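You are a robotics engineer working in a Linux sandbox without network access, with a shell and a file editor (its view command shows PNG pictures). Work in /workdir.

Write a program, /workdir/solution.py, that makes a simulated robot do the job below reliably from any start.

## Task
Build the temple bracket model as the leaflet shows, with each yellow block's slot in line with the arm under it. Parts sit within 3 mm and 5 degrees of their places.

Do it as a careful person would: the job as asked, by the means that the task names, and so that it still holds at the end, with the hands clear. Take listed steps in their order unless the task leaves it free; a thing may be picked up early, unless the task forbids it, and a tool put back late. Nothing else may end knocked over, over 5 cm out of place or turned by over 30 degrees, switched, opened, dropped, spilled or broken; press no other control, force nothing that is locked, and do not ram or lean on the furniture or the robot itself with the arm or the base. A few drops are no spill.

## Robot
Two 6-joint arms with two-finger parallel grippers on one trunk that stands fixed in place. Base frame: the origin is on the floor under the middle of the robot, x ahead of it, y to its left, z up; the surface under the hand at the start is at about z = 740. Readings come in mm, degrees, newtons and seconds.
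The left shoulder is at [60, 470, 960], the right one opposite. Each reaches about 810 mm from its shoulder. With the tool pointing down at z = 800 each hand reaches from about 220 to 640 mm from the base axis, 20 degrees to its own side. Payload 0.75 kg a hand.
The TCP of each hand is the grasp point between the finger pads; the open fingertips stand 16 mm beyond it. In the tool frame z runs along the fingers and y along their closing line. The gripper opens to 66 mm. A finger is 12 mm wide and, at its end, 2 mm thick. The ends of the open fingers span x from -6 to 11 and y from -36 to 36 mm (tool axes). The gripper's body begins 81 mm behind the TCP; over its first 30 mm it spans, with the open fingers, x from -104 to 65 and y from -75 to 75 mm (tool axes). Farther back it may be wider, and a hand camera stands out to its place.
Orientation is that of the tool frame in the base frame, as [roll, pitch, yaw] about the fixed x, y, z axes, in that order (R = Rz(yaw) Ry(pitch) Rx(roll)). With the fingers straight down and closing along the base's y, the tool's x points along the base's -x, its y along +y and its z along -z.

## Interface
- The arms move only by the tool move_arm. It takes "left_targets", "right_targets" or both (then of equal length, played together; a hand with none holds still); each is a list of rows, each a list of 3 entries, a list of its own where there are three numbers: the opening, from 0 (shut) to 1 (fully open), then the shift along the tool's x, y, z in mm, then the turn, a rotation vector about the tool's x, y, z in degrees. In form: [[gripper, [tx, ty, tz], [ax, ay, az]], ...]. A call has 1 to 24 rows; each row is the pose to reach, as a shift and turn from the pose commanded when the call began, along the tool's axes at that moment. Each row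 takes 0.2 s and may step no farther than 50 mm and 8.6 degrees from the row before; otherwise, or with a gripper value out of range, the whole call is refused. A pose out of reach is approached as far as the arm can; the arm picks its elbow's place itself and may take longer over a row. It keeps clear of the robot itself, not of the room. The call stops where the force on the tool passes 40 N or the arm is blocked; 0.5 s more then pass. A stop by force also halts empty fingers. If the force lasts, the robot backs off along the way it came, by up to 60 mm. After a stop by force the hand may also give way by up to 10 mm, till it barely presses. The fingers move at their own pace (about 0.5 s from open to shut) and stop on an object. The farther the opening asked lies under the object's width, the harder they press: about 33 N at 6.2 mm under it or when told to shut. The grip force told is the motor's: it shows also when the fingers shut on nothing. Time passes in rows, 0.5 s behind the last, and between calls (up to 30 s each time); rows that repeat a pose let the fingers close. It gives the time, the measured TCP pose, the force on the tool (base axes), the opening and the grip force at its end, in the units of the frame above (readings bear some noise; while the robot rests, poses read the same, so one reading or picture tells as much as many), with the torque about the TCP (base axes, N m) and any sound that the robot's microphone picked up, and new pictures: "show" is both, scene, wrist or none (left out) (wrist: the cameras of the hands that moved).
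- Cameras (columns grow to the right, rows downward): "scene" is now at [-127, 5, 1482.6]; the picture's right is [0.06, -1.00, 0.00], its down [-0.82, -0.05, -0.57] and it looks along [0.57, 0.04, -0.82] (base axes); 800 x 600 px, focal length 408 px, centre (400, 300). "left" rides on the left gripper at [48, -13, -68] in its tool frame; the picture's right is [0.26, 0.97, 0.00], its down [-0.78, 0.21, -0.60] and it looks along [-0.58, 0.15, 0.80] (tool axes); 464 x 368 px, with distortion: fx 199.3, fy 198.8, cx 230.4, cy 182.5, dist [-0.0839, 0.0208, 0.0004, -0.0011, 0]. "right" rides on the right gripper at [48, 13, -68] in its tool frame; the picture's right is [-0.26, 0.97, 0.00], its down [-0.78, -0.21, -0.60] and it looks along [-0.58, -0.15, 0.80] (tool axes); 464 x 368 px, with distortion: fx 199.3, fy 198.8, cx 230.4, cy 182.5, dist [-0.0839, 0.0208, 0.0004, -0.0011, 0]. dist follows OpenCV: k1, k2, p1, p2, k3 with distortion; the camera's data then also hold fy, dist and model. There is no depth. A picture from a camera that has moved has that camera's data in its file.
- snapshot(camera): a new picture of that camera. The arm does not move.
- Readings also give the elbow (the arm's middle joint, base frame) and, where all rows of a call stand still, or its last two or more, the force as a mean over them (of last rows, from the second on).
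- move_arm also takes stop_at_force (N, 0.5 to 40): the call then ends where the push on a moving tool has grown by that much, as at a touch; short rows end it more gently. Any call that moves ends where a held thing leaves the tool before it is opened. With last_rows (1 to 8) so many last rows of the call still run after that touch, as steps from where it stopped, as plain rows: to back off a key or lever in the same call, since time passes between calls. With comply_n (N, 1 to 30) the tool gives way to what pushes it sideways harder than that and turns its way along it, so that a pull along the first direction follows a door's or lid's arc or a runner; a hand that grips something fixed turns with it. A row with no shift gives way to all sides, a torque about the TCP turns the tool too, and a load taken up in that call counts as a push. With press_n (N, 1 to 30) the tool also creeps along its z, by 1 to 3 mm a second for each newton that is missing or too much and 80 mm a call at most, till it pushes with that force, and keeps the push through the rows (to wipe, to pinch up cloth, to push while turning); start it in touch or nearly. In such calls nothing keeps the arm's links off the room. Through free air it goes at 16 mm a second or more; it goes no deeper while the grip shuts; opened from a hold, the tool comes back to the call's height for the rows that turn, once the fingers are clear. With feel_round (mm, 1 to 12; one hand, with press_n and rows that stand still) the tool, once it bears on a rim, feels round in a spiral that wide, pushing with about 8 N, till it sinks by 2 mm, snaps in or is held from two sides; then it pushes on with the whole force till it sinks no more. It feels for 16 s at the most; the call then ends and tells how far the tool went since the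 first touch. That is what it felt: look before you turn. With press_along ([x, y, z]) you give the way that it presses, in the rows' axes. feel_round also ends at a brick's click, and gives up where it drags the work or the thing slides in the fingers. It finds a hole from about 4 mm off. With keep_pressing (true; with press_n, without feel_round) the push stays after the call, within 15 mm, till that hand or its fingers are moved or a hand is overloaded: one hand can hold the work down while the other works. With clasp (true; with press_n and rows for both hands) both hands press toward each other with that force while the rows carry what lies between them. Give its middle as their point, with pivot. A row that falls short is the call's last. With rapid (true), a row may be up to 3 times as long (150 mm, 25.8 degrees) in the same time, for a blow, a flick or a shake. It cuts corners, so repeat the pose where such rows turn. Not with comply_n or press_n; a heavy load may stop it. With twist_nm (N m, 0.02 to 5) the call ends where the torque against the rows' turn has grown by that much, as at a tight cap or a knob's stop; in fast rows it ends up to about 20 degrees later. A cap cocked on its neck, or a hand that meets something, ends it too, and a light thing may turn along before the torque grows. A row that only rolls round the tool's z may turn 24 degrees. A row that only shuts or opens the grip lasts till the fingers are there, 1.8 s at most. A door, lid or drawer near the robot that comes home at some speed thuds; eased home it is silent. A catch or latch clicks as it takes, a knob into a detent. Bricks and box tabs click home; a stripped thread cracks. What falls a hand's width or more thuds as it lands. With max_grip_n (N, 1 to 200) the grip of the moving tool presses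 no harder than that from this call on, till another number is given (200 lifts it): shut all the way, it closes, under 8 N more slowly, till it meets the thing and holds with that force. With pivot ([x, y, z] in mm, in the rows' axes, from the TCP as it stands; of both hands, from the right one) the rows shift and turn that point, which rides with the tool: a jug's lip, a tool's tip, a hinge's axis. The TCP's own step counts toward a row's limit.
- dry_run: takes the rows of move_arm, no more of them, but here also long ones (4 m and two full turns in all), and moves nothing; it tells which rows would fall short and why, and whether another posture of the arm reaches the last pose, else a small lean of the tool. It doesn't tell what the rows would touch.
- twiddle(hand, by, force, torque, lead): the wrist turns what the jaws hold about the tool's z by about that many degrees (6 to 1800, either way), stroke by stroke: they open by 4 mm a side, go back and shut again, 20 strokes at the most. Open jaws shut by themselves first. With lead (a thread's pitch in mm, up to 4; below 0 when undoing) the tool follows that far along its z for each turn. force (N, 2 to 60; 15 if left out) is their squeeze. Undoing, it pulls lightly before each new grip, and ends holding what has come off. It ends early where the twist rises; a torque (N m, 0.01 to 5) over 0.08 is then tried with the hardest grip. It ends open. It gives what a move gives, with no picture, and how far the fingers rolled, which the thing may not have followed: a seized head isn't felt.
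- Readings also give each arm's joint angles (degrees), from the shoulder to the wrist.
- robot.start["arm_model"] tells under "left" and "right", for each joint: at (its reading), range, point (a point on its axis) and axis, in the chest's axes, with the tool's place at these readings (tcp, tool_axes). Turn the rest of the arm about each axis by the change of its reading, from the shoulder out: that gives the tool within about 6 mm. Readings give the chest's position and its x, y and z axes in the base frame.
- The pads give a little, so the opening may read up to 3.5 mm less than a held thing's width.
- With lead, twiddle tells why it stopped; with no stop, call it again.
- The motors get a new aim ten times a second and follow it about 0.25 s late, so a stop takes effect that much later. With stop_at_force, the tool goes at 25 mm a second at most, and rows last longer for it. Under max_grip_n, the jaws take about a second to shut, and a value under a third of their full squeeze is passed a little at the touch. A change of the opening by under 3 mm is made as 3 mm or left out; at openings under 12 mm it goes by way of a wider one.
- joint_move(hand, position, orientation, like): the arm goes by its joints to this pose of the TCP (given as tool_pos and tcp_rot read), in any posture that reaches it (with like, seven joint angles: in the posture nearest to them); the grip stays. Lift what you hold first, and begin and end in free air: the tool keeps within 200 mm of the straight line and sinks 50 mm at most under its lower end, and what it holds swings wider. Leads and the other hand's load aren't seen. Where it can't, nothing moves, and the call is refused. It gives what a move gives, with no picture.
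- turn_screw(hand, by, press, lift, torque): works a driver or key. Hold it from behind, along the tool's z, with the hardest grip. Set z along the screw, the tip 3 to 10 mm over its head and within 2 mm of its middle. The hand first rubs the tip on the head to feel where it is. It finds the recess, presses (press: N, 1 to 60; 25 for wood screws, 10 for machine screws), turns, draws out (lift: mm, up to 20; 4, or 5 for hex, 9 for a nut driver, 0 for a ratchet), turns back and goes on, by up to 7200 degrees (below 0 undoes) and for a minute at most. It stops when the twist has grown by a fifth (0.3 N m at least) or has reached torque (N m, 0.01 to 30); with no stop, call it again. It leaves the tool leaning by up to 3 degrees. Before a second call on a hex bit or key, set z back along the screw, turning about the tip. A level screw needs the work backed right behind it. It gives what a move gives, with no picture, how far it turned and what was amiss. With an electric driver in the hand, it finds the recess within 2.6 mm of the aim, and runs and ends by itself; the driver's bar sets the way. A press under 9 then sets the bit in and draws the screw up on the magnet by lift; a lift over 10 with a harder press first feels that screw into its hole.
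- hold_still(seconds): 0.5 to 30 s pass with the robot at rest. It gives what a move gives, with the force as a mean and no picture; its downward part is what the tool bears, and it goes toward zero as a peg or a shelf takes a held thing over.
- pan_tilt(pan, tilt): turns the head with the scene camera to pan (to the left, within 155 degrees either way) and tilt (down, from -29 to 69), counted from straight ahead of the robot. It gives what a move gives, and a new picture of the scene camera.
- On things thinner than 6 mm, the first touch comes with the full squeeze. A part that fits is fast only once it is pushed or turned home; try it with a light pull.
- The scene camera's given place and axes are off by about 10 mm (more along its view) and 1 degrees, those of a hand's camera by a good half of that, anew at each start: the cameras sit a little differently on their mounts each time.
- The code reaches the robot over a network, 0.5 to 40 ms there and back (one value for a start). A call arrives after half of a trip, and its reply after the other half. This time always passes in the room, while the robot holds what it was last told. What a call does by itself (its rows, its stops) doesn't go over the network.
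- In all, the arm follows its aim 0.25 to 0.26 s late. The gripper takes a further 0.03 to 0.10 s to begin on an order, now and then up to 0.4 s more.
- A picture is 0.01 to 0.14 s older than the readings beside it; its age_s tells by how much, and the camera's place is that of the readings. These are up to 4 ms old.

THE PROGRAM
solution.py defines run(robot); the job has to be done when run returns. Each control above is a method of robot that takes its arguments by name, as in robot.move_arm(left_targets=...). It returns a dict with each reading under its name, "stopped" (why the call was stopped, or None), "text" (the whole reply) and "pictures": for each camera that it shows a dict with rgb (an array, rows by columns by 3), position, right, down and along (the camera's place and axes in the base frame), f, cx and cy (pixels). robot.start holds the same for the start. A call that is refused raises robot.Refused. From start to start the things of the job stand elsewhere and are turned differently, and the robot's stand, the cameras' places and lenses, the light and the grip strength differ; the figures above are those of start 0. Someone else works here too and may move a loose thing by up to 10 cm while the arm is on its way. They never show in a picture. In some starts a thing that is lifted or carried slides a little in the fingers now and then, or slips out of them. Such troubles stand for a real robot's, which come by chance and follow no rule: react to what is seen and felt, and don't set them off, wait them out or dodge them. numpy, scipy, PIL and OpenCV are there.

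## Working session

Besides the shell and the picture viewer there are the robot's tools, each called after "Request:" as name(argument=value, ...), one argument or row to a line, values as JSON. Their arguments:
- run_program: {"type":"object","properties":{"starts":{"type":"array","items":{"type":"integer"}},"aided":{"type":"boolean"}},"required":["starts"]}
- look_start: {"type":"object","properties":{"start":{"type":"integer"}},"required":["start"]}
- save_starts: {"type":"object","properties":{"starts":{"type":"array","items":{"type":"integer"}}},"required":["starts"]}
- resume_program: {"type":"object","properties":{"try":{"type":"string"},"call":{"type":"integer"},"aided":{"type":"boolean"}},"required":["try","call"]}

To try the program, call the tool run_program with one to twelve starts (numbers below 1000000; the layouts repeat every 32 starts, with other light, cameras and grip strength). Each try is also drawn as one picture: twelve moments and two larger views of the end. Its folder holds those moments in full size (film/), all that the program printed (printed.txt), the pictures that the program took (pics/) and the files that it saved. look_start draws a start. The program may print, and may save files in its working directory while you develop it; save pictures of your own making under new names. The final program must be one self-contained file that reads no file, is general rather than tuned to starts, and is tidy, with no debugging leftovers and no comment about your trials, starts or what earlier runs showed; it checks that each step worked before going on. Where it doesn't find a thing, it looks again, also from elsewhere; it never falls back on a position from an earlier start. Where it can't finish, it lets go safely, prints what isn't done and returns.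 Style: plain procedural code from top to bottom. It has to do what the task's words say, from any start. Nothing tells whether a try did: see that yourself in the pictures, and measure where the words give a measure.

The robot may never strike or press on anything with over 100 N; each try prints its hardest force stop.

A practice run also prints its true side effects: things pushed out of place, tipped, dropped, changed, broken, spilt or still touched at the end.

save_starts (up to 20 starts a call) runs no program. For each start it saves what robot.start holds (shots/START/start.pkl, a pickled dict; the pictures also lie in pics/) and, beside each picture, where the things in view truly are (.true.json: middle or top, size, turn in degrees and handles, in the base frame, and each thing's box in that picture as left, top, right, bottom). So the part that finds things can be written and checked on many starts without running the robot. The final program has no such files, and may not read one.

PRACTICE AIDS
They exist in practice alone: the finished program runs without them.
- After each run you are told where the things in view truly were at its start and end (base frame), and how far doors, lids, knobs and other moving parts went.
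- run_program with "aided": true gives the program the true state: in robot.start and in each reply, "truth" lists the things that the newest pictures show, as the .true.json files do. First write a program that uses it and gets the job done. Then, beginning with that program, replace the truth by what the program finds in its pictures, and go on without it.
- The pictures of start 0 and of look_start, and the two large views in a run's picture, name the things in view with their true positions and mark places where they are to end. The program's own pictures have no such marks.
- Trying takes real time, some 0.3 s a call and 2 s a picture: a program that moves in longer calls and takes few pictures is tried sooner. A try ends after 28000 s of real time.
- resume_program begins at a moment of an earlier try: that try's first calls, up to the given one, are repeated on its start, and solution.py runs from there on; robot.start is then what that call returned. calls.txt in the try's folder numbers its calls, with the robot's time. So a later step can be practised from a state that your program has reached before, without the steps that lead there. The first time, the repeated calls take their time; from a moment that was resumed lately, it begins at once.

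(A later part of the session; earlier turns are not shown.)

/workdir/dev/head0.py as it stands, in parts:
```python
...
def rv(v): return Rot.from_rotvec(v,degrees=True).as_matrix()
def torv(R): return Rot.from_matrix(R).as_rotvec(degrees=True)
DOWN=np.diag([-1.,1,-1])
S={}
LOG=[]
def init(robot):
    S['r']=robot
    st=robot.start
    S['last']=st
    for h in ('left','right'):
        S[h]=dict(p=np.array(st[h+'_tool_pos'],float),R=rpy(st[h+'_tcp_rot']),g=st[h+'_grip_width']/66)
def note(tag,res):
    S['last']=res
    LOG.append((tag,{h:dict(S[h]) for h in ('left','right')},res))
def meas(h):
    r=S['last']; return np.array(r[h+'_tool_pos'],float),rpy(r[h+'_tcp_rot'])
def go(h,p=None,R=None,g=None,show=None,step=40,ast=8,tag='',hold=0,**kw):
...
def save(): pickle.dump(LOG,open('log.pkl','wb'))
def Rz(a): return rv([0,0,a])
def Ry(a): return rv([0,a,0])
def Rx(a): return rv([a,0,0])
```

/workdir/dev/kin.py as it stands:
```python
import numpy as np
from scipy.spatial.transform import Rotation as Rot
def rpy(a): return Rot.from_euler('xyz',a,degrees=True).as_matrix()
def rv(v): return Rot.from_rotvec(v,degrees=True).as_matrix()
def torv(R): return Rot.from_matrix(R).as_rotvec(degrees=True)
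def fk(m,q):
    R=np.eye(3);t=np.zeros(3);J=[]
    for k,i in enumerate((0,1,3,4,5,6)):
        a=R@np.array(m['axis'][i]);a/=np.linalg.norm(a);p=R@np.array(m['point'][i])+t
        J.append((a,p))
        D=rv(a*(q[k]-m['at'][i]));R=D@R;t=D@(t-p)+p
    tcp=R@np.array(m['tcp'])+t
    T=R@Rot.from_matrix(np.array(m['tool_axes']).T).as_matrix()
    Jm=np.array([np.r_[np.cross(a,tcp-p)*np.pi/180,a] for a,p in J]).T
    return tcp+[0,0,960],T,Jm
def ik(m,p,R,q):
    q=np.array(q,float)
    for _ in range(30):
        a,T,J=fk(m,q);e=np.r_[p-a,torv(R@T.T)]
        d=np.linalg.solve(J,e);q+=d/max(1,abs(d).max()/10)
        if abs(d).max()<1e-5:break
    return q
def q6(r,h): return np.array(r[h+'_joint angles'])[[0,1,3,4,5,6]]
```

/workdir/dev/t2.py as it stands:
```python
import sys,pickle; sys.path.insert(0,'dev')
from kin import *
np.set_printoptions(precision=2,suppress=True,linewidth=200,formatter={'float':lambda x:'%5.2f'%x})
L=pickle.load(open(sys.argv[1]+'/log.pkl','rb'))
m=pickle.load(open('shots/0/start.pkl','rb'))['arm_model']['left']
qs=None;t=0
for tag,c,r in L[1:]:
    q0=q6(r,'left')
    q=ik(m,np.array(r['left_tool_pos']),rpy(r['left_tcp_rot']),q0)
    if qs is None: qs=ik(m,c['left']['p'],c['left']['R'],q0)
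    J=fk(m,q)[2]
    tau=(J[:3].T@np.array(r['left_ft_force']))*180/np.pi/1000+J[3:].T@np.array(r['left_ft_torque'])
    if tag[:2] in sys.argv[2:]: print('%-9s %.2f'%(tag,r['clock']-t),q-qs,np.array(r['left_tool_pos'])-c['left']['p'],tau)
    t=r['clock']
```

View /workdir/pics/a.png

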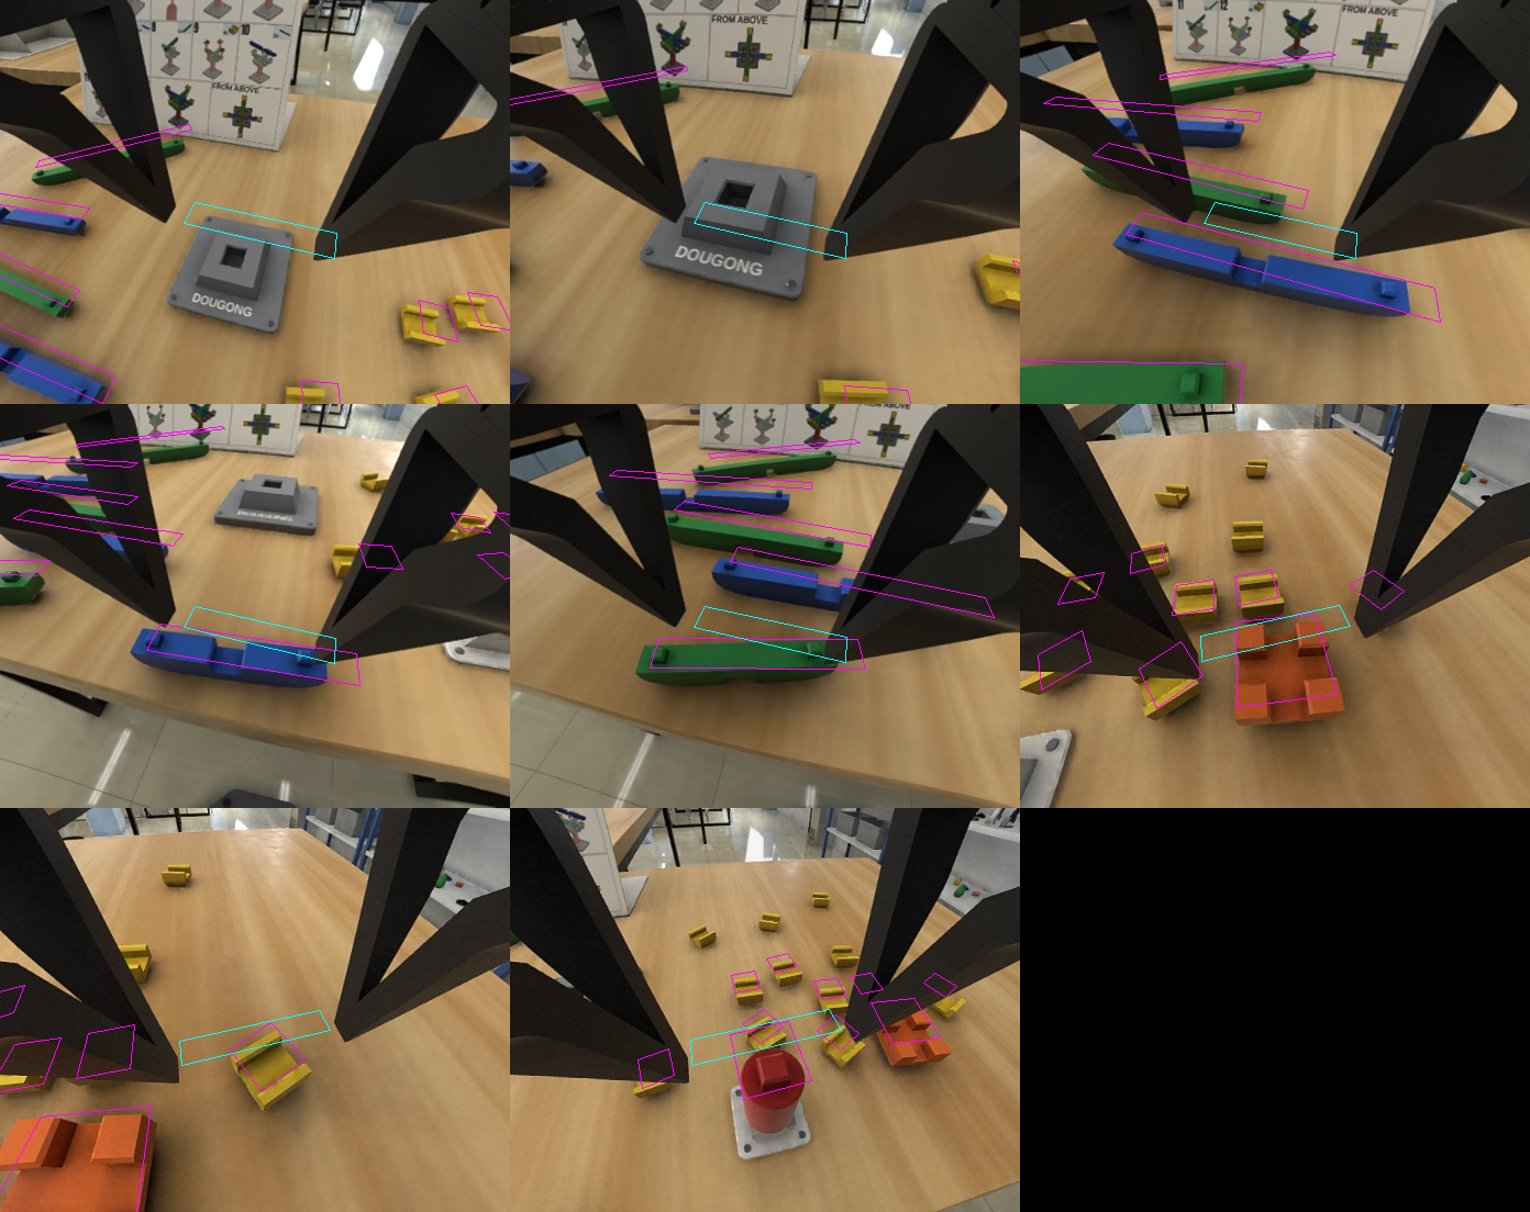

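```bash
cd /workdir; python3 dev/t2.py runs/005_start0 j1 j2 j4
```

```text
j1 -4.20  1.20 [ 0.25 -2.62 -0.58  0.19  0.82 -0.03] [-2.65 -1.01 -13.69] [ 0.22  2.17  0.91  0.28 -0.10  0.03]
j1 -1.40  0.90 [ 0.28 -1.76 -0.44  0.10  0.91  0.01] [-2.51 -1.09  5.46] [-0.80 -0.02  1.56  0.02  1.46  0.02]
j1 0.00   0.90 [ 0.24 -0.59 -0.45 -0.02  0.32 -0.03] [-0.70 -2.70  8.60] [ 0.69 -1.45 -1.08 -0.04 -0.31  0.03]
j1 0.08   0.90 [ 0.20 -0.60  0.12  0.01 -0.02 -0.07] [-1.35 -1.67  6.22] [ 0.48 -2.34 -2.24 -0.26 -0.90  0.02]
j1 0.16   0.90 [ 0.19 -0.32  0.17  0.03  0.13 -0.07] [-1.79 -0.83  3.75] [-0.48  0.43  1.66  0.07  1.27  0.04]
j1 0.24   1.00 [ 0.19 -0.32  0.17  0.03  0.13 -0.07] [-1.74 -0.90  4.57] [-0.54 -0.73 -0.02 -0.20  0.39  0.04]
j1 0.32   0.90 [ 0.23 -0.28  0.18 -0.03 -0.04  0.01] [-1.69 -1.67  5.10] [-0.45 -0.80 -0.26 -0.21  0.22  0.02]
j1 0.40   0.90 [ 0.24 -0.05  0.11  0.02  0.28 -0.05] [-2.23 -0.94  3.72] [-0.09  0.14  1.64  0.17  1.36  0.04]
j1 0.48   0.90 [ 0.24 -0.05  0.11  0.02  0.28 -0.05] [-2.17 -1.01  4.54] [-0.09 -0.66  0.22  0.00  0.55  0.07]
j1 0.56   1.00 [ 0.24 -0.05  0.11  0.02  0.28 -0.05] [-2.12 -1.08  5.37] [-0.47 -1.05 -0.06 -0.14  0.50  0.03]
j1 0.64   0.90 [ 0.21  0.20  0.10  0.10  0.07 -0.12] [-1.86 -1.55  3.79] [-0.35 -0.83  0.49 -0.05  0.87  0.04]
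j1 0.94   0.90 [ 0.21  0.65  0.22  0.13  0.28 -0.22] [-2.74 -0.43  1.28] [-1.01  0.88  3.01  0.10  2.31  0.07]
j1 1.24   0.90 [ 0.19  0.70  0.24  0.09  0.08 -0.20] [-2.00 -1.02  3.96] [-0.00  0.09  1.63  0.23  1.45  0.07]
j1 0.12   1.00 [ 0.16  0.73 -0.08  0.07  0.64 -0.31] [-2.62  0.90 -6.36] [ 0.24  1.10  0.93  0.24  0.30 -0.05]
j1 0.00   0.90 [ 0.15  0.78 -0.19  0.14  0.61 -0.37] [-2.50  0.50 -7.50] [ 0.50  1.45  1.33  0.35  0.56  0.02]
j1 -0.12  0.90 [ 0.16  0.74 -0.10  0.13  0.56 -0.34] [-2.78  0.70 -8.84] [-0.01  0.93  1.47  0.19  0.86  0.04]
j1 -0.24  0.90 [ 0.16  0.74 -0.10  0.13  0.56 -0.34] [-2.85  0.79 -10.07] [-0.50  1.64  2.07  0.16  1.11  0.06]
j1 -0.36  0.90 [ 0.17  0.79  0.00  0.11  0.03 -0.37] [-2.33 -0.31 -12.01] [-0.07  0.80 -0.17 -0.11 -0.55 -0.09]
j1 -0.48  1.00 [ 0.19  0.76  0.06  0.11  0.37 -0.34] [-3.30  0.78 -13.55] [-0.45  1.88  1.59  0.07  0.55 -0.04]
j1 -0.60  0.90 [ 0.16  0.72  0.13  0.21  0.39 -0.40] [-3.57  1.17 -14.88] [ 0.27  2.20  0.70  0.20 -0.42 -0.00]
j1 -0.72  0.90 [ 0.15  0.78 -0.36  0.24  0.85 -0.38] [-3.14  1.05 -14.22] [ 0.39  1.58  1.11  0.27  0.22  0.01]
j1 -0.84  0.90 [ 0.12  0.48 -0.27  0.31  0.63 -0.42] [-2.81  0.64 -12.76] [ 0.63  1.38 -0.71  0.18 -1.26  0.03]
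j1 -0.96  0.90 [ 0.18  0.31 -0.40  0.24  0.33 -0.33] [-2.18 -1.08 -11.20] [ 0.69 -0.08 -2.65 -0.13 -2.30 -0.04]
j1 -1.08  1.00 [ 0.18  0.27 -0.35  0.24  0.32 -0.33] [-2.34 -0.90 -12.34] [ 0.68  0.52 -1.68  0.07 -1.80  0.05]
j1 -1.20  0.90 [ 0.17  0.21 -0.25  0.25  0.64 -0.33] [-3.10  0.48 -13.78] [ 1.01  1.35 -0.24  0.37 -0.89  0.06]
j1 -3.10  0.90 [ 0.17 -1.68 -0.15  0.03  0.60 -0.20] [-2.49  0.66 -14.31] [ 0.29  1.36 -0.43  0.09 -1.05 -0.06]
j1 -4.10  0.90 [ 0.15 -3.16 -0.15  0.08  0.16 -0.23] [-1.43 -0.93 -9.06] [ 1.11 -0.30 -2.42 -0.05 -2.07 -0.04]
j1 0.00   1.20 [ 0.20  0.03 -0.48  0.25  0.94 -0.35] [-2.40 -0.70  1.60] [-0.93  0.64  2.82  0.16  2.33  0.06]
j2 -3.60  0.90 [ 0.10  0.54 -4.90  0.41  1.12 -0.67] [-0.64 -1.76  0.89] [-0.79  0.85  2.24  0.13  1.81  0.06]
j2 -1.20  0.90 [ 0.08  0.57 -2.90  0.31  0.60 -0.66] [ 1.66 -4.37  3.60] [ 0.57 -1.87 -2.25 -0.14 -1.18 -0.01]
j2 0.00   0.90 [ 0.09  0.55 -2.16  0.19  1.26 -0.53] [ 2.10 -3.90  6.20] [ 0.31 -1.68 -1.50 -0.16 -0.66 -0.03]
j2 0.08   0.90 [ 0.10  0.53 -1.70  0.18  1.13 -0.55] [ 1.31 -3.07  4.18] [-0.21 -1.86 -1.76 -0.36 -0.68 -0.05]
j2 0.16   1.00 [ 0.09  0.53 -1.31  0.15  0.91 -0.42] [ 1.03 -2.63  2.57] [-0.06 -1.89 -2.13 -0.33 -1.02 -0.09]
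j2 0.24   0.90 [ 0.09  0.53 -0.81  0.18  0.66 -0.45] [ 0.24 -2.10  0.25] [ 0.40 -1.32 -2.30 -0.23 -1.42 -0.07]
j2 0.32   0.90 [ 0.10  0.58 -0.65  0.12  0.68 -0.35] [ 0.05 -1.67 -0.77] [ 0.65 -1.18 -2.56 -0.15 -1.74 -0.05]
j2 0.40   0.90 [ 0.10  0.58 -0.65  0.12  0.68 -0.35] [ 0.27 -1.94 -0.29] [ 0.12 -0.77 -2.03 -0.24 -1.41 -0.07]
j2 0.48   1.00 [ 0.09  0.59 -0.51  0.15  0.64 -0.42] [ 0.18 -1.81 -0.71] [ 0.39 -1.14 -2.30 -0.17 -1.50  0.04]
j2 0.56   0.90 [ 0.09  0.56 -0.07  0.13  0.35 -0.36] [-0.30 -1.48 -2.43] [ 0.71 -1.10 -2.61 -0.14 -1.82  0.01]
j2 0.64   0.90 [ 0.08  0.50  0.47  0.17  0.11 -0.42] [-1.08 -0.65 -4.35] [ 0.73 -0.68 -2.58 -0.10 -1.97 -0.05]
j2 0.94   0.90 [ 0.07  0.56  0.35  0.17  0.74 -0.45] [-0.97 -0.06 -2.96] [-0.23  0.12 -0.45 -0.16 -0.47 -0.09]
j2 1.24   1.00 [ 0.12  0.59  0.56  0.10  0.58 -0.21] [-0.65 -1.09 -2.47] [ 0.82 -0.84 -2.57 -0.10 -1.90 -0.06]
j2 0.28   0.90 [ 0.10  0.56  0.21  0.17  0.74 -0.29] [-2.55  1.47 -6.01] [-0.44  2.12  2.60  0.29  1.34  0.05]
j2 0.16   0.90 [ 0.10  0.60  0.10  0.20  0.97 -0.23] [-3.07  2.17 -6.73] [-0.51  2.07  2.25  0.22  1.06  0.07]
j2 0.04   0.90 [ 0.09  0.53  0.17 -0.06  0.77 -0.21] [-2.49  2.67 -6.76] [-0.25  1.29  1.68  0.19  0.91 -0.03]
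j2 -0.08  0.90 [ 0.11  0.55 -0.28  0.05  0.95 -0.20] [-2.31  1.77 -5.18] [-0.14  1.05  1.94  0.15  1.33 -0.04]
j2 -0.20  0.90 [ 0.09  0.56 -0.57  0.10  1.01 -0.25] [-1.93  1.46 -4.41] [-0.48  1.49  2.37  0.18  1.41  0.00]
j2 -0.32  1.00 [ 0.09  0.60 -0.70  0.11  1.10 -0.28] [-2.15  1.66 -4.84] [-0.44  1.04  2.22  0.11  1.55 -0.04]
j2 -0.44  0.90 [ 0.09  0.60 -0.70  0.11  1.10 -0.28] [-2.46  2.06 -5.56] [-0.71  1.79  2.68  0.14  1.67 -0.00]
j2 -0.56  0.90 [ 0.10  0.51 -1.04  0.09  1.08 -0.22] [-1.78  1.15 -3.29] [ 0.15  0.93  1.65  0.25  1.10 -0.02]
j2 -0.68  0.90 [ 0.11  0.53 -1.08  0.09  1.09 -0.22] [-2.09  1.44 -4.02] [-0.78  1.32  1.94 -0.01  1.24 -0.06]
j2 -0.80  1.00 [ 0.09  0.57 -1.27  0.11  0.87 -0.28] [-1.51  0.64 -3.85] [-0.24  0.47  0.33 -0.05  0.15 -0.05]
j2 -0.92  0.90 [ 0.10  0.59 -1.30  0.11  0.89 -0.28] [-1.82  0.93 -4.59] [-0.46  0.82  0.65 -0.11  0.23 -0.06]
j2 -1.04  0.90 [ 0.09  0.60 -1.38  0.16  1.08 -0.33] [-2.33  1.62 -5.22] [-1.05  1.86  2.93  0.16  1.80  0.04]
j2 -2.80  0.90 [ 0.09  0.53 -3.69  0.19  1.35 -0.25] [-1.38  0.59 -1.49] [-0.42  1.51  3.20  0.37  2.23  0.05]
j2 -3.80  0.90 [ 0.10  0.52 -3.81  0.18  0.76 -0.29] [-2.62  1.44 -6.37] [-0.00  1.76  2.57  0.33  1.54 -0.02]
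j2 0.00   1.00 [ 0.10  0.49  0.10  0.02  0.02 -0.18] [-1.40  0.10 -5.70] [ 0.27 -0.55 -2.39 -0.24 -1.82 -0.03]
j4 -1.20  0.90 [ 0.11  0.57 -0.26  0.22 -0.30 -0.08] [-2.45  1.17 -5.26] [-0.47  0.75  1.01  0.01  0.67  0.05]
j4 -0.40  0.90 [ 0.09  0.51 -0.12  0.26  0.11 -0.09] [-2.16  0.49 -5.21] [-0.32  1.08  2.09  0.27  1.35  0.07]
j4 0.00   0.90 [ 0.08  0.53 -0.18  0.30  0.29 -0.13] [-1.70 -0.40 -4.90] [-0.21  0.63  0.82  0.17  0.44  0.08]
j4 0.06   1.00 [ 0.12  0.48 -0.09  0.21  0.56 -0.04] [-2.30  0.42 -5.05] [-0.02  1.21  0.96  0.21  0.30  0.08]
j4 0.12   0.90 [ 0.08  0.52 -0.20  0.31  0.90 -0.15] [-2.40  1.04 -5.01] [-1.08  1.89  2.94  0.17  1.79  0.11]
j4 0.18   0.90 [ 0.08  0.52 -0.20  0.31  0.90 -0.15] [-2.30  0.86 -4.96] [-1.17  1.85  2.94  0.08  1.81  0.06]
j4 0.24   0.90 [ 0.08  0.51 -0.21  0.31  0.91 -0.16] [-2.20  0.69 -4.82] [-1.07  1.93  3.06  0.16  1.88  0.09]
j4 0.30   1.00 [ 0.10  0.57 -0.31  0.27  1.00 -0.22] [-2.11  0.41 -4.87] [-0.22  1.40  2.34  0.31  1.44  0.08]
j4 0.36   0.90 [ 0.08  0.53 -0.37  0.29  1.09 -0.28] [-1.91  0.33 -4.13] [-0.99  1.63  2.74  0.24  1.74  0.08]
j4 0.42   0.90 [ 0.11  0.52 -0.34  0.19  1.03 -0.21] [-1.71  0.05 -3.98] [ 0.35  0.56  0.56  0.28  0.30  0.08]
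j4 0.48   0.90 [ 0.11  0.52 -0.34  0.19  1.03 -0.21] [-1.61 -0.13 -3.94] [ 0.20  0.56  0.81  0.24  0.50  0.04]
j4 0.78   0.90 [ 0.09  0.50 -0.43  0.21  1.71 -0.27] [-1.91  0.78 -3.42] [-0.11  1.52  2.92  0.40  1.88  0.06]
j4 1.08   0.90 [ 0.08  0.51 -0.47  0.22  1.74 -0.29] [-1.31 -0.12 -3.11] [ 0.36  0.21  0.02  0.10 -0.04  0.02]
j4 0.76   1.00 [ 0.08  0.51 -0.47  0.22  1.74 -0.29] [-1.84  0.84 -3.33] [-0.61  0.77  0.70 -0.07  0.31  0.02]
j4 0.67   0.90 [ 0.08  0.46 -0.36  0.21  1.68 -0.27] [-2.09  1.30 -3.50] [-0.21  0.70  1.22  0.10  0.74  0.02]
j4 0.58   0.90 [ 0.12  0.51 -0.47  0.16  1.25 -0.23] [-1.44 -0.23 -3.07] [-0.20 -0.50 -1.64 -0.32 -1.17 -0.05]
j4 0.49   0.90 [ 0.12  0.51 -0.47  0.16  1.25 -0.23] [-1.59  0.04 -3.13] [ 0.85 -0.60 -1.25  0.05 -0.85 -0.05]
j4 0.40   1.00 [ 0.12  0.51 -0.47  0.16  1.25 -0.23] [-1.74  0.31 -3.20] [ 0.12 -0.63 -1.27 -0.21 -0.78 -0.05]
j4 0.31   0.90 [ 0.12  0.51 -0.47  0.16  1.25 -0.23] [-1.89  0.58 -3.27] [ 0.10 -0.06 -0.70 -0.12 -0.56 -0.06]
j4 0.22   0.90 [ 0.09  0.54 -0.51  0.17  0.67 -0.26] [-0.84 -0.86 -3.03] [ 0.55 -0.03 -1.42 -0.09 -1.23 -0.09]
j4 0.13   0.90 [ 0.11  0.58 -0.58  0.17  0.70 -0.26] [-0.99 -0.79 -3.10] [-0.32 -0.11 -0.01 -0.10 -0.00 -0.03]
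j4 0.04   1.00 [ 0.09  0.53 -0.50  0.21  0.80 -0.28] [-1.43  0.08 -3.27] [-0.57  1.61  2.49  0.16  1.48 -0.07]
j4 -0.05  0.90 [ 0.09  0.53 -0.50  0.21  0.80 -0.28] [-1.58  0.35 -3.34] [-0.50  1.51  2.36  0.17  1.40 -0.02]
j4 -0.14  0.90 [ 0.11  0.54 -0.68  0.14  0.92 -0.29] [-1.43  0.32 -2.41] [-0.70  1.65  3.11  0.21  2.04  0.01]
j4 -0.23  0.90 [ 0.12  0.52 -0.86  0.11  1.02 -0.24] [-1.28  0.18 -1.18] [-1.19  1.45  3.19  0.06  2.20 -0.04]
j4 -1.60  0.90 [ 0.11  0.48 -0.75  0.12 -0.81 -0.23] [-0.70 -0.74 -1.20] [-0.14 -0.12 -0.08 -0.02  0.03 -0.00]
j4 -2.60  1.00 [ 0.09  0.53 -0.85  0.17 -1.57 -0.30] [-0.78 -0.26 -1.38] [-0.24  0.79  1.16  0.11  0.75  0.05]
j4 0.00   0.90 [ 0.09  0.58 -1.00  0.29  0.64 -0.45] [-0.20 -2.10 -0.80] [ 0.20 -0.34 -0.40  0.03 -0.24  0.12]
```

```bash
cd /workdir; cat dev/head0.py > solution.py; tail -n +6 dev/kin.py >> solution.py; cat >> solution.py <<'EOF'
def run(robot):
    init(robot)
    import builtins,io,contextlib
    m=robot.start['arm_model']['left']
    go('right',[300,-400,1000],DOWN)
    P=np.array([430.,130,830]); R=Ry(-10)@DOWN
    r=go('left',P,R,hold=3,tag='x',show='wrist')
    q0=ik(m,P,R,q6(r,'left'))
    with contextlib.redirect_stdout(io.StringIO()):
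        for k in range(3): note('snap',robot.snapshot(camera='left'))
        for k in range(3): go('left',P,R,tag='same',show='wrist')
        for j,ts in [(0,[.1,.2,.3,.4,.6,1,1.5,1,.6,.3,0,-.5,-1,0]),(3,[1,2,1,0,-1,-2,0]),(4,[.3,.6,1,2,1,0,-1,-2,0]),(5,[2,4,2,0,-2,-4,0]),(2,[1,2,0,-2,0]),(1,[-2,-3,0,1,0])]:
            for t in ts:
                q=q0.copy();q[j]+=t
                p,Rq,_=fk(m,q)
                go('left',p,Rq,tag='j%d %.2f'%(j,t),hold=1,show='wrist')
    save()
EOF
cat > dev/t4.py <<'EOF'
import sys,pickle,cv2; sys.path.insert(0,'dev')
from kin import *
np.set_printoptions(precision=2,suppress=True,linewidth=200,formatter={'float':lambda x:'%5.2f'%x})
L=[l for l in pickle.load(open(sys.argv[1]+'/log.pkl','rb')) if 'left' in l[2]['pictures']]
m=pickle.load(open('shots/0/start.pkl','rb'))['arm_model']['left']
p0=L[0][2]['pictures']['left'];r0=L[0][2]
K=np.array([[p0['f'],0,p0['cx']],[0,p0['fy'],p0['cy']],[0,0,1]]);D=p0['dist']
def pose(p): return np.array(p['position']),Rot.from_matrix(np.array([p['right'],p['down'],p['along']]).T).as_matrix()
g=lambda p: cv2.cvtColor(p['rgb'],cv2.COLOR_RGB2GRAY)
hsv=cv2.cvtColor(p0['rgb'],cv2.COLOR_RGB2HSV)
dark=cv2.dilate((hsv[...,2]<75).astype('u1'),np.ones((31,31)))
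u0=cv2.goodFeaturesToTrack(g(p0),400,0.003,6,mask=1-dark)
c0,R0=pose(p0)
d=np.c_[cv2.undistortPoints(u0,K,D)[:,0],np.ones(len(u0))]@R0.T
X=c0+d*((748-c0[2])/d[:,2])[:,None]
ok=(d[:,2]<-.2)&(X[:,0]<680);u0=u0[ok];X=X[ok];print(len(X))
Tp=R0.T@(np.array(r0['left_tool_pos'])-c0);TR=R0.T@rpy(r0['left_tcp_rot'])
qs=None
for tag,c,r in L:
    p=r['pictures']['left']
    u,st,_=cv2.calcOpticalFlowPyrLK(g(p0),g(p),u0,None,winSize=(15,15),maxLevel=3)
    ok,rv_,t,inl=cv2.solvePnPRansac(X-c0,u,K,D,reprojectionError=.6)
    R=cv2.Rodrigues(rv_)[0].T;cc=c0-R@t[:,0]
    tp=cc+R@Tp;tR=R@TR
    q0=q6(r,'left')
    q=ik(m,np.array(r['left_tool_pos']),rpy(r['left_tcp_rot']),q0)
    qt=ik(m,tp,tR,q0)
    if qs is None: qs=q
    print('%-9s %d'%(tag,len(inl)),q-qs,'true-read',qt-q,tp-r['left_tool_pos'],p['age_s'])
EOF
```

```text
(no output)
```

Request:
run_program(
  starts=[0],
  aided=true,
)

```text
start 0: the program ran to its end; ended at 50 s after 55 calls; force stops 0; side effects: none; picture: runs/006_start0/film.png
truly, at the start (base frame, mm): red column middle [370.0, -95.0, 789.0], turned -90.0 degrees; capital block middle [401.0, -238.0, 754.0], turned -98.0 degrees; short blue arm middle [310.0, 70.0, 753.0], turned -85.0 degrees; short green arm middle [320.0, 279.0, 753.0], turned -75.0 degrees; bearing block middle [418.0, -5.0, 749.0], turned -80.0 degrees; bearing block middle [411.0, -175.0, 749.0], turned -65.0 degrees; bearing block middle [465.0, -191.0, 749.0], turned -95.0 degrees; bearing block middle [462.0, -236.0, 749.0], turned -92.0 degrees; middle blue arm middle [387.0, 232.0, 753.0], turned -91.0 degrees; middle green arm middle [437.0, 305.0, 753.0], turned -93.0 degrees; bearing block middle [500.0, -102.0, 749.0], turned -91.0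 degrees; bearing block middle [520.0, -152.0, 749.0], turned -84.0 degrees; bearing block middle [437.0, -107.0, 749.0], turned -66.0 degrees; bearing block middle [437.0, -321.0, 749.0], turned -68.0 degrees; long blue arm middle [506.0, 393.0, 753.0], turned -85.0 degrees; long green arm middle [637.0, 323.0, 753.0], turned -55.0 degrees
truly, at the end (base frame, mm): red column middle [370.0, -95.0, 789.0], turned -90.0 degrees; capital block middle [401.0, -238.0, 754.0], turned -98.0 degrees; short blue arm middle [310.0, 70.0, 753.0], turned -85.0 degrees; short green arm middle [320.0, 279.0, 753.0], turned -75.0 degrees; bearing block middle [418.0, -5.0, 749.0], turned -80.0 degrees; bearing block middle [411.0, -175.0, 749.0], turned -65.0 degrees; bearing block middle [465.0, -191.0, 749.0], turned -95.0 degrees; bearing block middle [462.0, -236.0, 749.0], turned -92.0 degrees; middle blue arm middle [387.0, 232.0, 753.0], turned -91.0 degrees; middle green arm middle [437.0, 305.0, 753.0], turned -93.0 degrees; bearing block middle [500.0, -102.0, 749.0], turned -91.0 degrees; bearing block middle [520.0, -152.0, 749.0], turned -84.0 degrees; bearing block middle [437.0, -107.0, 749.0], turned -66.0 degrees; bearing block middle [437.0, -321.0, 749.0], turned -68.0 degrees; long blue arm middle [506.0, 393.0, 753.0], turned -85.0 degrees; long green arm middle [637.0, 323.0, 753.0], turned -55.0 degrees
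 right cmd [ 300. -400. 1000.] err [1.9 3.1 1.4] [ 0.8 -0.  -0.2] F [5.2, 1.6, 1.9] w 66.0 None t 2.1
x left cmd [430. 130. 830.] err [ 1.2  2.8 -1.5] [ 0.3  0.4 -0. ] F [-6.0, 7.0, 1.6] w 66.0 None t 4.3
```

```bash
cd /workdir; python3 dev/t4.py $(ls -d runs/* | tail -1)
```

```text
257
x         6 [ 0.00  0.00  0.00  0.00  0.00  0.00] true-read [-19.40 51.07 -73.99 45.09 69.03 -16.68] [67.46 15.88 -77.60] 0.031Traceback (most recent call last):
  File "/workdir/dev/t4.py", line 25, in <module>
    q0=q6(r,'left')
  File "/workdir/dev/kin.py", line 23, in q6
    def q6(r,h): return np.array(r[h+'_joint angles'])[[0,1,3,4,5,6]]
                                 ~^^^^^^^^^^^^^^^^^^^
KeyError: 'left_joint angles'
```

```bash
cd /workdir; python3 - <<'EOF'
import pickle
L=pickle.load(open('runs/006_start0/log.pkl','rb'))
print({k:v for k,v in L[2][2].items() if k not in('truth','pictures')})
EOF
sed -i "s/^for tag,c,r in L:/for tag,c,r in L:\n    if tag=='snap': continue/; s/ok,rv_,t,inl=cv2.solvePnPRansac(X-c0,u,K,D,reprojectionError=.6)/rv_=cv2.Rodrigues(R0.T)[0];t=np.zeros((3,1));inl=np.where(st[:,0]>0)[0]\n    for th in (8,3,1.5,.8,.5,.5):\n        rv_,t=cv2.solvePnPRefineLM((X-c0)[inl],u[inl],K,D,rv_,t);e=np.linalg.norm(cv2.projectPoints(X-c0,rv_,t,K,D)[0]-u,axis=2)[:,0];inl=np.where(e<max(th,np.percentile(e,30)))[0]/" dev/t4.py; python3 dev/t4.py runs/006_start0
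```

```text
{'stopped': None, 'text': 'taken', 'taken': ''}
257
x         257 [ 0.00  0.00  0.00  0.00  0.00  0.00] true-read [-0.00  0.00 -0.00  0.00  0.00 -0.00] [ 0.00  0.00 -0.00] 0.031
same      77 [ 0.00  0.00  0.00  0.00  0.00  0.00] true-read [ 2.17 -0.98  1.57 -4.75 -0.85  5.51] [-5.77 -2.87  3.27] 0.021
same      77 [ 0.00  0.00  0.00  0.00  0.00  0.00] true-read [-0.02  0.06 -0.10  0.07  0.10 -0.03] [ 0.08 -0.02 -0.14] 0.051
same      77 [ 0.00  0.00  0.00  0.00  0.00  0.00] true-read [-0.20  0.30 -0.68  0.61  0.98 -0.18] [ 0.10  0.39  0.13] 0.037
j0 0.10   77 [ 0.08  0.00 -0.00 -0.01  0.01  0.09] true-read [-0.26 -0.05 -0.00  0.54  0.10 -0.52] [ 0.29  0.91  0.19] 0.034
j0 0.20   77 [ 0.18  0.03 -0.03 -0.01  0.01  0.09] true-read [-0.03 -0.02 -0.05  0.07  0.09 -0.05] [ 0.09  0.07  0.38] 0.03
j0 0.30   77 [ 0.27  0.01 -0.01 -0.02  0.03  0.18] true-read [ 0.09 -0.07  0.11 -0.19 -0.13  0.28] [-0.20 -0.27  0.17] 0.027
j0 0.40   77 [ 0.43 -0.01  0.01 -0.03  0.19  0.34] true-read [-0.23 -0.31  0.59  0.32 -0.66 -0.39] [ 0.14  1.14 -0.04] 0.023
j0 0.60   77 [ 0.71 -0.02  0.05 -0.17 -0.34  0.41] true-read [-0.15 -0.13  0.10  0.36 -0.03 -0.51] [-0.02  0.42  0.51] 0.019
j0 1.00   77 [ 1.11 -0.05  0.08 -0.15 -0.19  0.40] true-read [-0.05 -0.02 -0.08  0.12  0.03 -0.18] [ 0.30 -0.20  0.51] 0.039
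j0 1.50   77 [ 1.54 -0.03  0.03 -0.11  0.10  0.31] true-read [-0.17 -0.59  0.98  0.28 -1.06 -0.40] [-0.42  1.03  0.64] 0.036
j0 1.00   77 [ 1.54 -0.03  0.03 -0.11  0.10  0.31] true-read [ 0.64  2.71 -5.28 -0.60  5.33  1.87] [ 3.20 -6.83  0.90] 0.022
j0 0.60   77 [ 1.05  0.00 -0.02  0.02 -0.16  0.34] true-read [ 0.01 -0.32  0.52 -0.05 -0.48  0.07] [-0.58  0.42  0.46] 0.052
j0 0.30   77 [ 0.91 -0.01 -0.00  0.04 -0.02  0.28] true-read [-0.46 -0.18  0.08  0.98  0.11 -0.94] [ 0.38  1.53  0.81] 0.048
j0 0.00   77 [ 0.48 -0.01  0.04  0.04 -0.07  0.25] true-read [-0.74 -0.16  0.12  1.55  0.09 -1.39] [ 0.65  2.39  0.29] 0.045
j0 -0.50  77 [ 0.08 -0.03  0.05 -0.31 -0.34  0.26] true-read [ 0.01  0.12 -0.24  0.07  0.31 -0.01] [-0.05 -0.15 -0.03] 0.041
j0 -1.00  77 [-0.38 -0.04  0.07 -0.30 -0.21  0.30] true-read [ 0.04  0.09 -0.08 -0.08  0.10  0.13] [-0.05 -0.06 -0.36] 0.037
j0 0.00   82 [ 0.02 -0.03  0.07 -0.08 -0.27  0.37] true-read [ 0.00  0.03 -0.10 -0.01  0.13  0.03] [ 0.09 -0.02  0.17] 0.034
j3 1.00   77 [ 0.01  0.01 -0.04  0.59 -0.07  0.35] true-read [-0.39 -0.15  0.23  0.77 -0.16 -0.73] [ 0.31  1.38 -0.04] 0.02
j3 2.00   77 [ 0.04  0.01  0.00  1.54 -0.25  0.41] true-read [ 0.28  0.06 -0.34 -0.42  0.57  0.86] [-0.70 -0.91  1.12] 0.05
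j3 1.00   79 [ 0.02  0.02 -0.05  0.85  0.15  0.41] true-read [-0.03 -0.08  0.11  0.01 -0.10 -0.05] [-0.00  0.22  0.18] 0.046
j3 0.00   77 [ 0.01  0.02 -0.03  0.11 -0.09  0.34] true-read [ 1.73  7.97 -16.22 -0.98 18.13  2.72] [ 3.31 -14.68  6.58] 0.033
j3 -1.00  77 [ 0.11  0.03 -0.04 -1.19 -0.11  0.33] true-read [ 0.88 13.37 -26.73  1.24 27.78 -0.06] [10.42 -19.06  8.70] 0.029
j3 -2.00  77 [ 0.12 -0.03  0.07 -1.98  0.13  0.42] true-read [ 2.63 13.58 -25.41 -1.26 25.94  3.32] [ 5.88 -24.65  1.80] 0.026
j3 0.00   77 [ 0.12 -0.09  0.18 -0.02 -0.55  0.34] true-read [-0.25 -0.04 -0.01  0.46  0.06 -0.56] [ 0.48  0.88  0.15] 0.045
j4 0.30   77 [ 0.14 -0.07  0.16 -0.19 -0.53  0.46] true-read [ 2.54 -0.33  0.30 -5.24  0.63  6.00] [-5.69 -4.91  3.71] 0.032
j4 0.60   77 [ 0.13 -0.00  0.07 -0.17  0.40  0.33] true-read [-0.03 -0.06  0.10  0.09 -0.05  0.07] [-0.22  0.24  0.01] 0.028
j4 1.00   77 [ 0.23  0.02  0.02 -0.09  0.52  0.48] true-read [-0.06 -0.19  0.35  0.11 -0.26  0.05] [-0.52  0.69 -0.06] 0.024
j4 2.00   77 [ 0.26 -0.01  0.04 -0.17  1.38  0.55] true-read [ 0.21 -0.05  0.15 -0.36 -0.18  0.47] [-0.63 -0.61 -0.09] 0.021
j4 1.00   77 [ 0.25 -0.01  0.04 -0.19  1.25  0.55] true-read [ 0.13  0.09 -0.14 -0.19  0.13  0.26] [-0.18 -0.56 -0.10] 0.051
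j4 0.00   77 [ 0.27 -0.01  0.08 -0.39  0.14  0.60] true-read [-0.05 -0.04 -0.01  0.11  0.05 -0.20] [ 0.06  0.12  0.32] 0.047
j4 -1.00  77 [ 0.25 -0.06  0.10 -0.16 -0.98  0.44] true-read [-0.32 -0.07 -0.05  0.63  0.21 -0.64] [ 0.42  1.15  0.55] 0.043
j4 -2.00  77 [ 0.25 -0.04  0.07 -0.17 -1.74  0.54] true-read [-0.66  0.50 -1.18  1.68  1.48 -1.46] [ 1.35  0.94  0.29] 0.03
j4 0.00   77 [ 0.25 -0.02  0.08 -0.04 -0.49  0.57] true-read [-0.08 -0.08  0.13  0.07 -0.14 -0.11] [ 0.25  0.45  0.14] 0.026
j5 2.00   77 [ 0.24 -0.07  0.14 -0.13 -0.10  2.10] true-read [-0.53 -0.09  0.02  1.16  0.17 -0.87] [ 0.36  1.70  0.26] 0.023
j5 4.00   77 [ 0.22 -0.09  0.18 -0.04 -0.07  3.80] true-read [-0.04  0.03 -0.09  0.02  0.05 -0.07] [ 0.42 -0.02  0.20] 0.052
j5 2.00   77 [ 0.23 -0.02  0.10 -0.22 -0.35  3.02] true-read [ 0.07  0.53 -1.25  0.15  1.41  0.12] [ 0.59 -1.40  0.98] 0.049
j5 0.00   77 [ 0.22 -0.06  0.09 -0.19 -0.01  0.83] true-read [ 0.20  0.16 -0.31 -0.35  0.32  0.40] [-0.12 -0.89  0.15] 0.045
j5 -2.00  77 [ 0.25 -0.04  0.06 -0.10  0.06 -1.07] true-read [ 0.10  0.04  0.00 -0.14 -0.05  0.27] [-0.28 -0.49 -0.28] 0.042
j5 -4.00  77 [ 0.27 -0.03  0.07 -0.29 -0.42 -2.90] true-read [ 0.25 -0.14  0.43 -0.45 -0.52  0.56] [-0.98 -0.62 -0.49] 0.038
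j5 0.00   77 [ 0.27 -0.04  0.08 -0.33 -0.35  0.37] true-read [-0.26 -0.11  0.02  0.56  0.22 -0.51] [ 0.01  1.17  0.64] 0.034
j2 1.00   77 [ 0.23 -0.03  0.51 -0.15 -0.23  0.38] true-read [ 0.24  0.12 -0.15 -0.36  0.04  0.35] [-0.33 -1.25 -0.22] 0.031
j2 2.00   77 [ 0.24 -0.02  1.31 -0.11  0.09  0.35] true-read [-0.81  0.52 -1.37  1.96  2.02 -1.72] [ 1.00  1.73  0.96] 0.027
j2 0.00   77 [ 0.25 -0.05  0.38 -0.07 -0.29  0.32] true-read [ 1.65  7.38 -14.90 -0.93 16.87  2.60] [ 2.74 -13.56  5.52] 0.047
j2 -2.00  77 [ 0.26 -0.02 -1.87 -0.16  0.04  0.40] true-read [ 2.82 11.32 -20.66 -3.28 20.52  4.79] [ 6.59 -21.81 -1.43] 0.033
j2 0.00   77 [ 0.26 -0.03 -0.50 -0.19 -0.48  0.40] true-read [ 0.36  0.04 -0.37 -0.59  0.66  1.01] [-0.81 -1.01  1.46] 0.03
j1 -2.00  77 [ 0.22 -0.75 -0.28 -0.20 -0.70  0.31] true-read [-0.53  0.42 -1.03  1.19  1.26 -1.12] [ 1.55  0.93  0.56] 0.026
j1 -3.00  77 [ 0.22 -1.93 -0.28 -0.13 -0.57  0.29] true-read [ 2.87 11.42 -20.87 -3.04 20.92  5.11] [ 6.46 -22.92 -0.69] 0.023
j1 0.00   77 [ 0.24 -0.63 -0.21 -0.17 -0.31  0.33] true-read [-0.28  0.17 -0.52  0.65  0.72 -0.41] [ 0.61  0.57  0.62] 0.042
j1 1.00   77 [ 0.24  0.48 -0.08 -0.13 -0.01  0.36] true-read [-0.70  0.11 -0.40  1.57  0.79 -1.44] [ 0.60  2.18  0.23] 0.039
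j1 0.00   77 [ 0.23  0.51 -0.12 -0.14 -0.14  0.36] true-read [ 0.27  0.07 -0.08 -0.44  0.05  0.49] [-0.55 -1.05 -0.05] 0.035
```

```bash
cd /workdir; cat >> dev/head0.py <<'EOF'
def at(h,p,R,g=None,n=5,tol=1.5,show=False,tag='',**kw):
    import io,contextlib
    p=np.array(p,float)
    with contextlib.redirect_stdout(io.StringIO()):
        r=go(h,p,R,g,tag='go',**kw)
        for i in range(n):
            if r['stopped']: break
            mp,mR=meas(h); e=p-mp; a=torv(R@mR.T)
            if np.linalg.norm(e)<tol and np.linalg.norm(a)<1: break
            r=go(h,S[h]['p']+e*.9,rv(a*.7)@S[h]['R'],tag='fix')
    mp,mR=meas(h)
    print(tag,h,p.round(1),'err',(mp-p).round(1),'w',r[h+'_grip_width'],r['stopped'])
    if show: snap(h,tag)
    return r
def snap(h,tag):
    s=S['r'].snapshot(camera=h); r=dict(S['last']); r['pictures']=s['pictures']; r['truth']=s.get('truth')
    LOG.append((tag,{h:dict(S[h]) for h in ('left','right')},r))
def frame(z,x):
    z=np.array(z,float);z/=np.linalg.norm(z);x=np.array(x,float);x-=z*(x@z);x/=np.linalg.norm(x)
    return np.c_[x,np.cross(z,x),z]
EOF
cat dev/head0.py > solution.py; cat >> solution.py <<'EOF'
def run(robot):
    init(robot)
    go('left',[300,300,1000],DOWN)
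    def show(h,o,name,P,yaw,z,tz,off):
        sg=1 if h=='right' else -1
        R=Rz(yaw)@DOWN
        go(h,[P[0],P[1],950],R,1)
        at(h,[P[0],P[1],z+45],R,.8 if name!='cap' else 1,show=True,tag=name+'_above')
        at(h,[P[0],P[1],z+8],R,step=15)
        at(h,[P[0],P[1],z],R,show=True,tag=name+'_open')
        go(h,g=0,hold=4,tag='shut'); snap(h,name+'_shut')
        at(h,[P[0],P[1],z+50],R,show=True,tag=name+'_held',n=0)
        go(h,[P[0],P[1],950],R)
        Q=np.array([400,-30*sg,960.])
        Rp=Rx(90*sg)@Rz(90*sg)@DOWN
        go(h,Q-[0,60*sg,0],Rx(30*sg)@Rz(45*sg)@DOWN)
        at(h,Q,Rp,show=True,tag=name+'_pres')
        T=Q+[0,tz*sg,0]
        first=True
        for d,x,back in (([0,-sg,-.35],[0,0,-1],0),([0,-sg,.1],[0,0,-1],10),([.6,-sg,-.35],[0,0,-1],10),([0,-sg,-1.2],[0,sg,-1],25),([0.3,-sg*.4,-1.2],[0,sg,0],45)):
            Ro=frame(d,x)
            if first: go(o,T-Ro@(np.array(off)+[0,0,120]),Ro,1); first=False
            go(o,T-Ro@(np.array(off)+[0,0,70]),Ro,1)
            at(o,T-Ro@(np.array(off)+[0,0,back]),Ro,show=True,tag=name+'_under',n=2,step=20)
            go(o,T-Ro@(np.array(off)+[0,0,70]),Ro,1)
        go(o,[300,300*sg,1000],DOWN)
        go(h,Q-[0,60*sg,0],Rx(30*sg)@Rz(45*sg)@DOWN)
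        go(h,[P[0],P[1],950],R)
        at(h,[P[0],P[1],z+30],R)
        at(h,[P[0],P[1],z+2],R,n=3,step=10)
        go(h,g=.8 if name!='cap' else 1,hold=3)
        go(h,[P[0],P[1],950],R)
    show('right','left','blk',[437,-321],112,761,18,[25,-5,0])
    show('right','left','cap',[401,-238],82,770,28,[25,-5,15])
    show('right','left','col',[370,-95],90,825,80,[25,-5,0])
    go('right',[300,-300,1000],DOWN)
    show('left','right','green',[320,279],-75,763,20,[20,5,30])
    show('left','right','blue',[310,100],-85,763,20,[20,5,30])
    save()
EOF
```

```text
(no output)
```

Request:
run_program(
  starts=[0],
  aided=true,
)

```text
start 0: the program ran to its end; ended at 319 s after 321 calls; force stops 0; side effects: none; picture: runs/007_start0/film.png
truly, at the start (base frame, mm): red column middle [370.0, -95.0, 789.0], turned -90.0 degrees; capital block middle [401.0, -238.0, 754.0], turned -98.0 degrees; short blue arm middle [310.0, 70.0, 753.0], turned -85.0 degrees; short green arm middle [320.0, 279.0, 753.0], turned -75.0 degrees; bearing block middle [418.0, -5.0, 749.0], turned -80.0 degrees; bearing block middle [411.0, -175.0, 749.0], turned -65.0 degrees; bearing block middle [465.0, -191.0, 749.0], turned -95.0 degrees; bearing block middle [462.0, -236.0, 749.0], turned -92.0 degrees; middle blue arm middle [387.0, 232.0, 753.0], turned -91.0 degrees; middle green arm middle [437.0, 305.0, 753.0], turned -93.0 degrees; bearing block middle [500.0, -102.0, 749.0], turned -91.0 degrees; bearing block middle [520.0, -152.0, 749.0], turned -84.0 degrees; bearing block middle [437.0, -107.0, 749.0], turned -66.0 degrees; bearing block middle [437.0, -321.0, 749.0], turned -68.0 degrees; long blue arm middle [506.0, 393.0, 753.0],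 turned -85.0 degrees; long green arm middle [637.0, 323.0, 753.0], turned -55.0 degrees
truly, at the end (base frame, mm): red column middle [366.0, -154.0, 763.0], turned 90.0 degrees; capital block middle [401.0, -238.0, 754.0], turned -97.0 degrees; short blue arm middle [310.0, 70.0, 753.0], turned -88.0 degrees; short green arm middle [319.0, 280.0, 753.0], turned -78.0 degrees; bearing block middle [418.0, -5.0, 749.0], turned -80.0 degrees; bearing block middle [411.0, -175.0, 749.0], turned -65.0 degrees; bearing block middle [465.0, -191.0, 749.0], turned -95.0 degrees; bearing block middle [462.0, -236.0, 749.0], turned -92.0 degrees; middle blue arm middle [387.0, 232.0, 753.0], turned -91.0 degrees; middle green arm middle [437.0, 305.0, 753.0], turned -93.0 degrees; bearing block middle [500.0, -102.0, 749.0], turned -91.0 degrees; bearing block middle [520.0, -152.0, 749.0], turned -84.0 degrees; bearing block middle [437.0, -107.0, 749.0], turned -66.0 degrees; bearing block middle [434.0, -321.0, 749.0], turned -67.0 degrees; long blue arm middle [506.0, 393.0, 753.0], turned -85.0 degrees; long green arm middle [637.0, 323.0, 753.0], turned -55.0 degrees
3.9 -8.9] w 14.9 None
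 left cmd [310. 100. 950.] err [-0.9  4.4 -7. ] [1.4 0.6 0.2] F [0.0, 0.1, -4.4] w 14.9 None t 270.9
 left cmd [400.  90. 960.] err [-1.7 -0.9 -6.2] [ 0.6  0.3 -0.6] F [7.3, -6.2, -0.1] w 14.9 None t 272.9
blue_pres left [400.  30. 960.] err [ 0.3 -0.9 -0.3] w 14.9 None
 right cmd [ 405.  -125.  1028.4] err [-3.7 -0.6 -1. ] [-0.2  0.5  0.1] F [-5.7, -2.2, 1.9] w 66.0 None t 279.7
 right cmd [ 405.   -77.8 1011.9] err [-1.4 -3.8 -0.6] [-0.   0.5  0.2] F [-4.8, -4.1, 1.5] w 66.0 None t 280.6
blue_under right [405.  -11.7 988.8] err [0.9 0.3 0.2] w 66.0 None
 right cmd [ 405.   -77.8 1011.9] err [ 0.4 -0.  -4.6] [-0.1  0.9 -0.2] F [5.7, 4.1, -1.9] w 66.0 None t 284.3
 right cmd [405.  -91.5 970. ] err [-0.1  1.9  4.9] [-0.1 -0.1  0.6] F [1.1, 1.1, 2.6] w 66.0 None t 285.6
blue_under right [405.  -31.8 975.9] err [1.4 1.1 0.1] w 66.0 None
 right cmd [405.  -91.5 970. ] err [ 3.5  3.7 -4. ] [-0.1  1.2 -0.2] F [5.0, 3.3, -4.7] w 66.0 None t 289.1
 right cmd [ 358.   -69.8 1007.9] err [ 2.6 -0.2 -2.3] [0.1 0.2 0.4] F [4.7, 4.3, -2.4] w 66.0 None t 290.7
blue_under right [387.5 -20.5 990.7] err [ 0.4  0.1 -0.1] w 66.0 None
 right cmd [ 358.   -69.8 1007.9] err [-0.2  2.2 -6.8] [-0.5 -0.   0.1] F [3.1, 5.1, -1.7] w 66.0 None t 293.4
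 right cmd [ 405.   -38.7 1049.6] err [-2.9 -0.  -2.3] [0.2 0.  0.2] F [-6.3, -4.8, -1.8] w 66.0 None t 295.3
blue_under right [ 405.    -9.8 1015.1] err [1.2 1.4 1.1] w 66.0 None
 right cmd [ 405.   -38.7 1049.6] err [  1.9   0.7 -11.9] [-0.5  0.5 -0.3] F [7.6, 6.7, 0.6] w 66.0 None t 298.8
 right cmd [ 380.3   -1.7 1059.5] err [-1.6 -2.5 -1.8] [0.3 0.2 0.3] F [-5.9, -9.6, -3.5] w 66.0 None t 300.1
blue_under right [ 386.1    6.  1036.4] err [-0.4 -0.3 -2.9] w 66.0 None
 right cmd [ 380.3   -1.7 1059.5] err [ -0.1   0.  -16.7] [-1.4  1.2 -0. ] F [0.5, 2.0, -2.4] w 66.0 None t 303.4
 right cmd [ 300. -300. 1000.] err [-0.1  2.3 -0.8] [ 0.2 -0.2  0.6] F [4.2, 2.6, 0.4] w 66.0 None t 306.3
 left cmd [400.  90. 960.] err [-1.4  3.3 -0.4] [-0.1  0.1 -0.1] F [-5.9, 5.3, -1.8] w 14.9 None t 308.9
 left cmd [310. 100. 950.] err [-0.7  0.6 -0.5] [ 0.1 -0.1  0.8] F [-5.4, 6.5, -2.1] w 14.9 None t 310.8
 left [310. 100. 793.] err [ 0.4  0.1 -0.9] w 14.9 None
 left [310. 100. 765.] err [-0.6 -0.4 -0.3] w 14.9 None
 left cmd [306.6 101.9 761.7] err [ 2.8 -1.8  2.9] [-0.3 -0.6 -0.2] F [0.8, -0.5, 0.1] w 52.8 None t 317.6
 left cmd [310. 100. 950.] err [ -1.2   3.8 -12. ] [ 1.1  0.5 -0.1] F [-0.3, 1.2, -4.1] w 52.8 None t 319.1
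```

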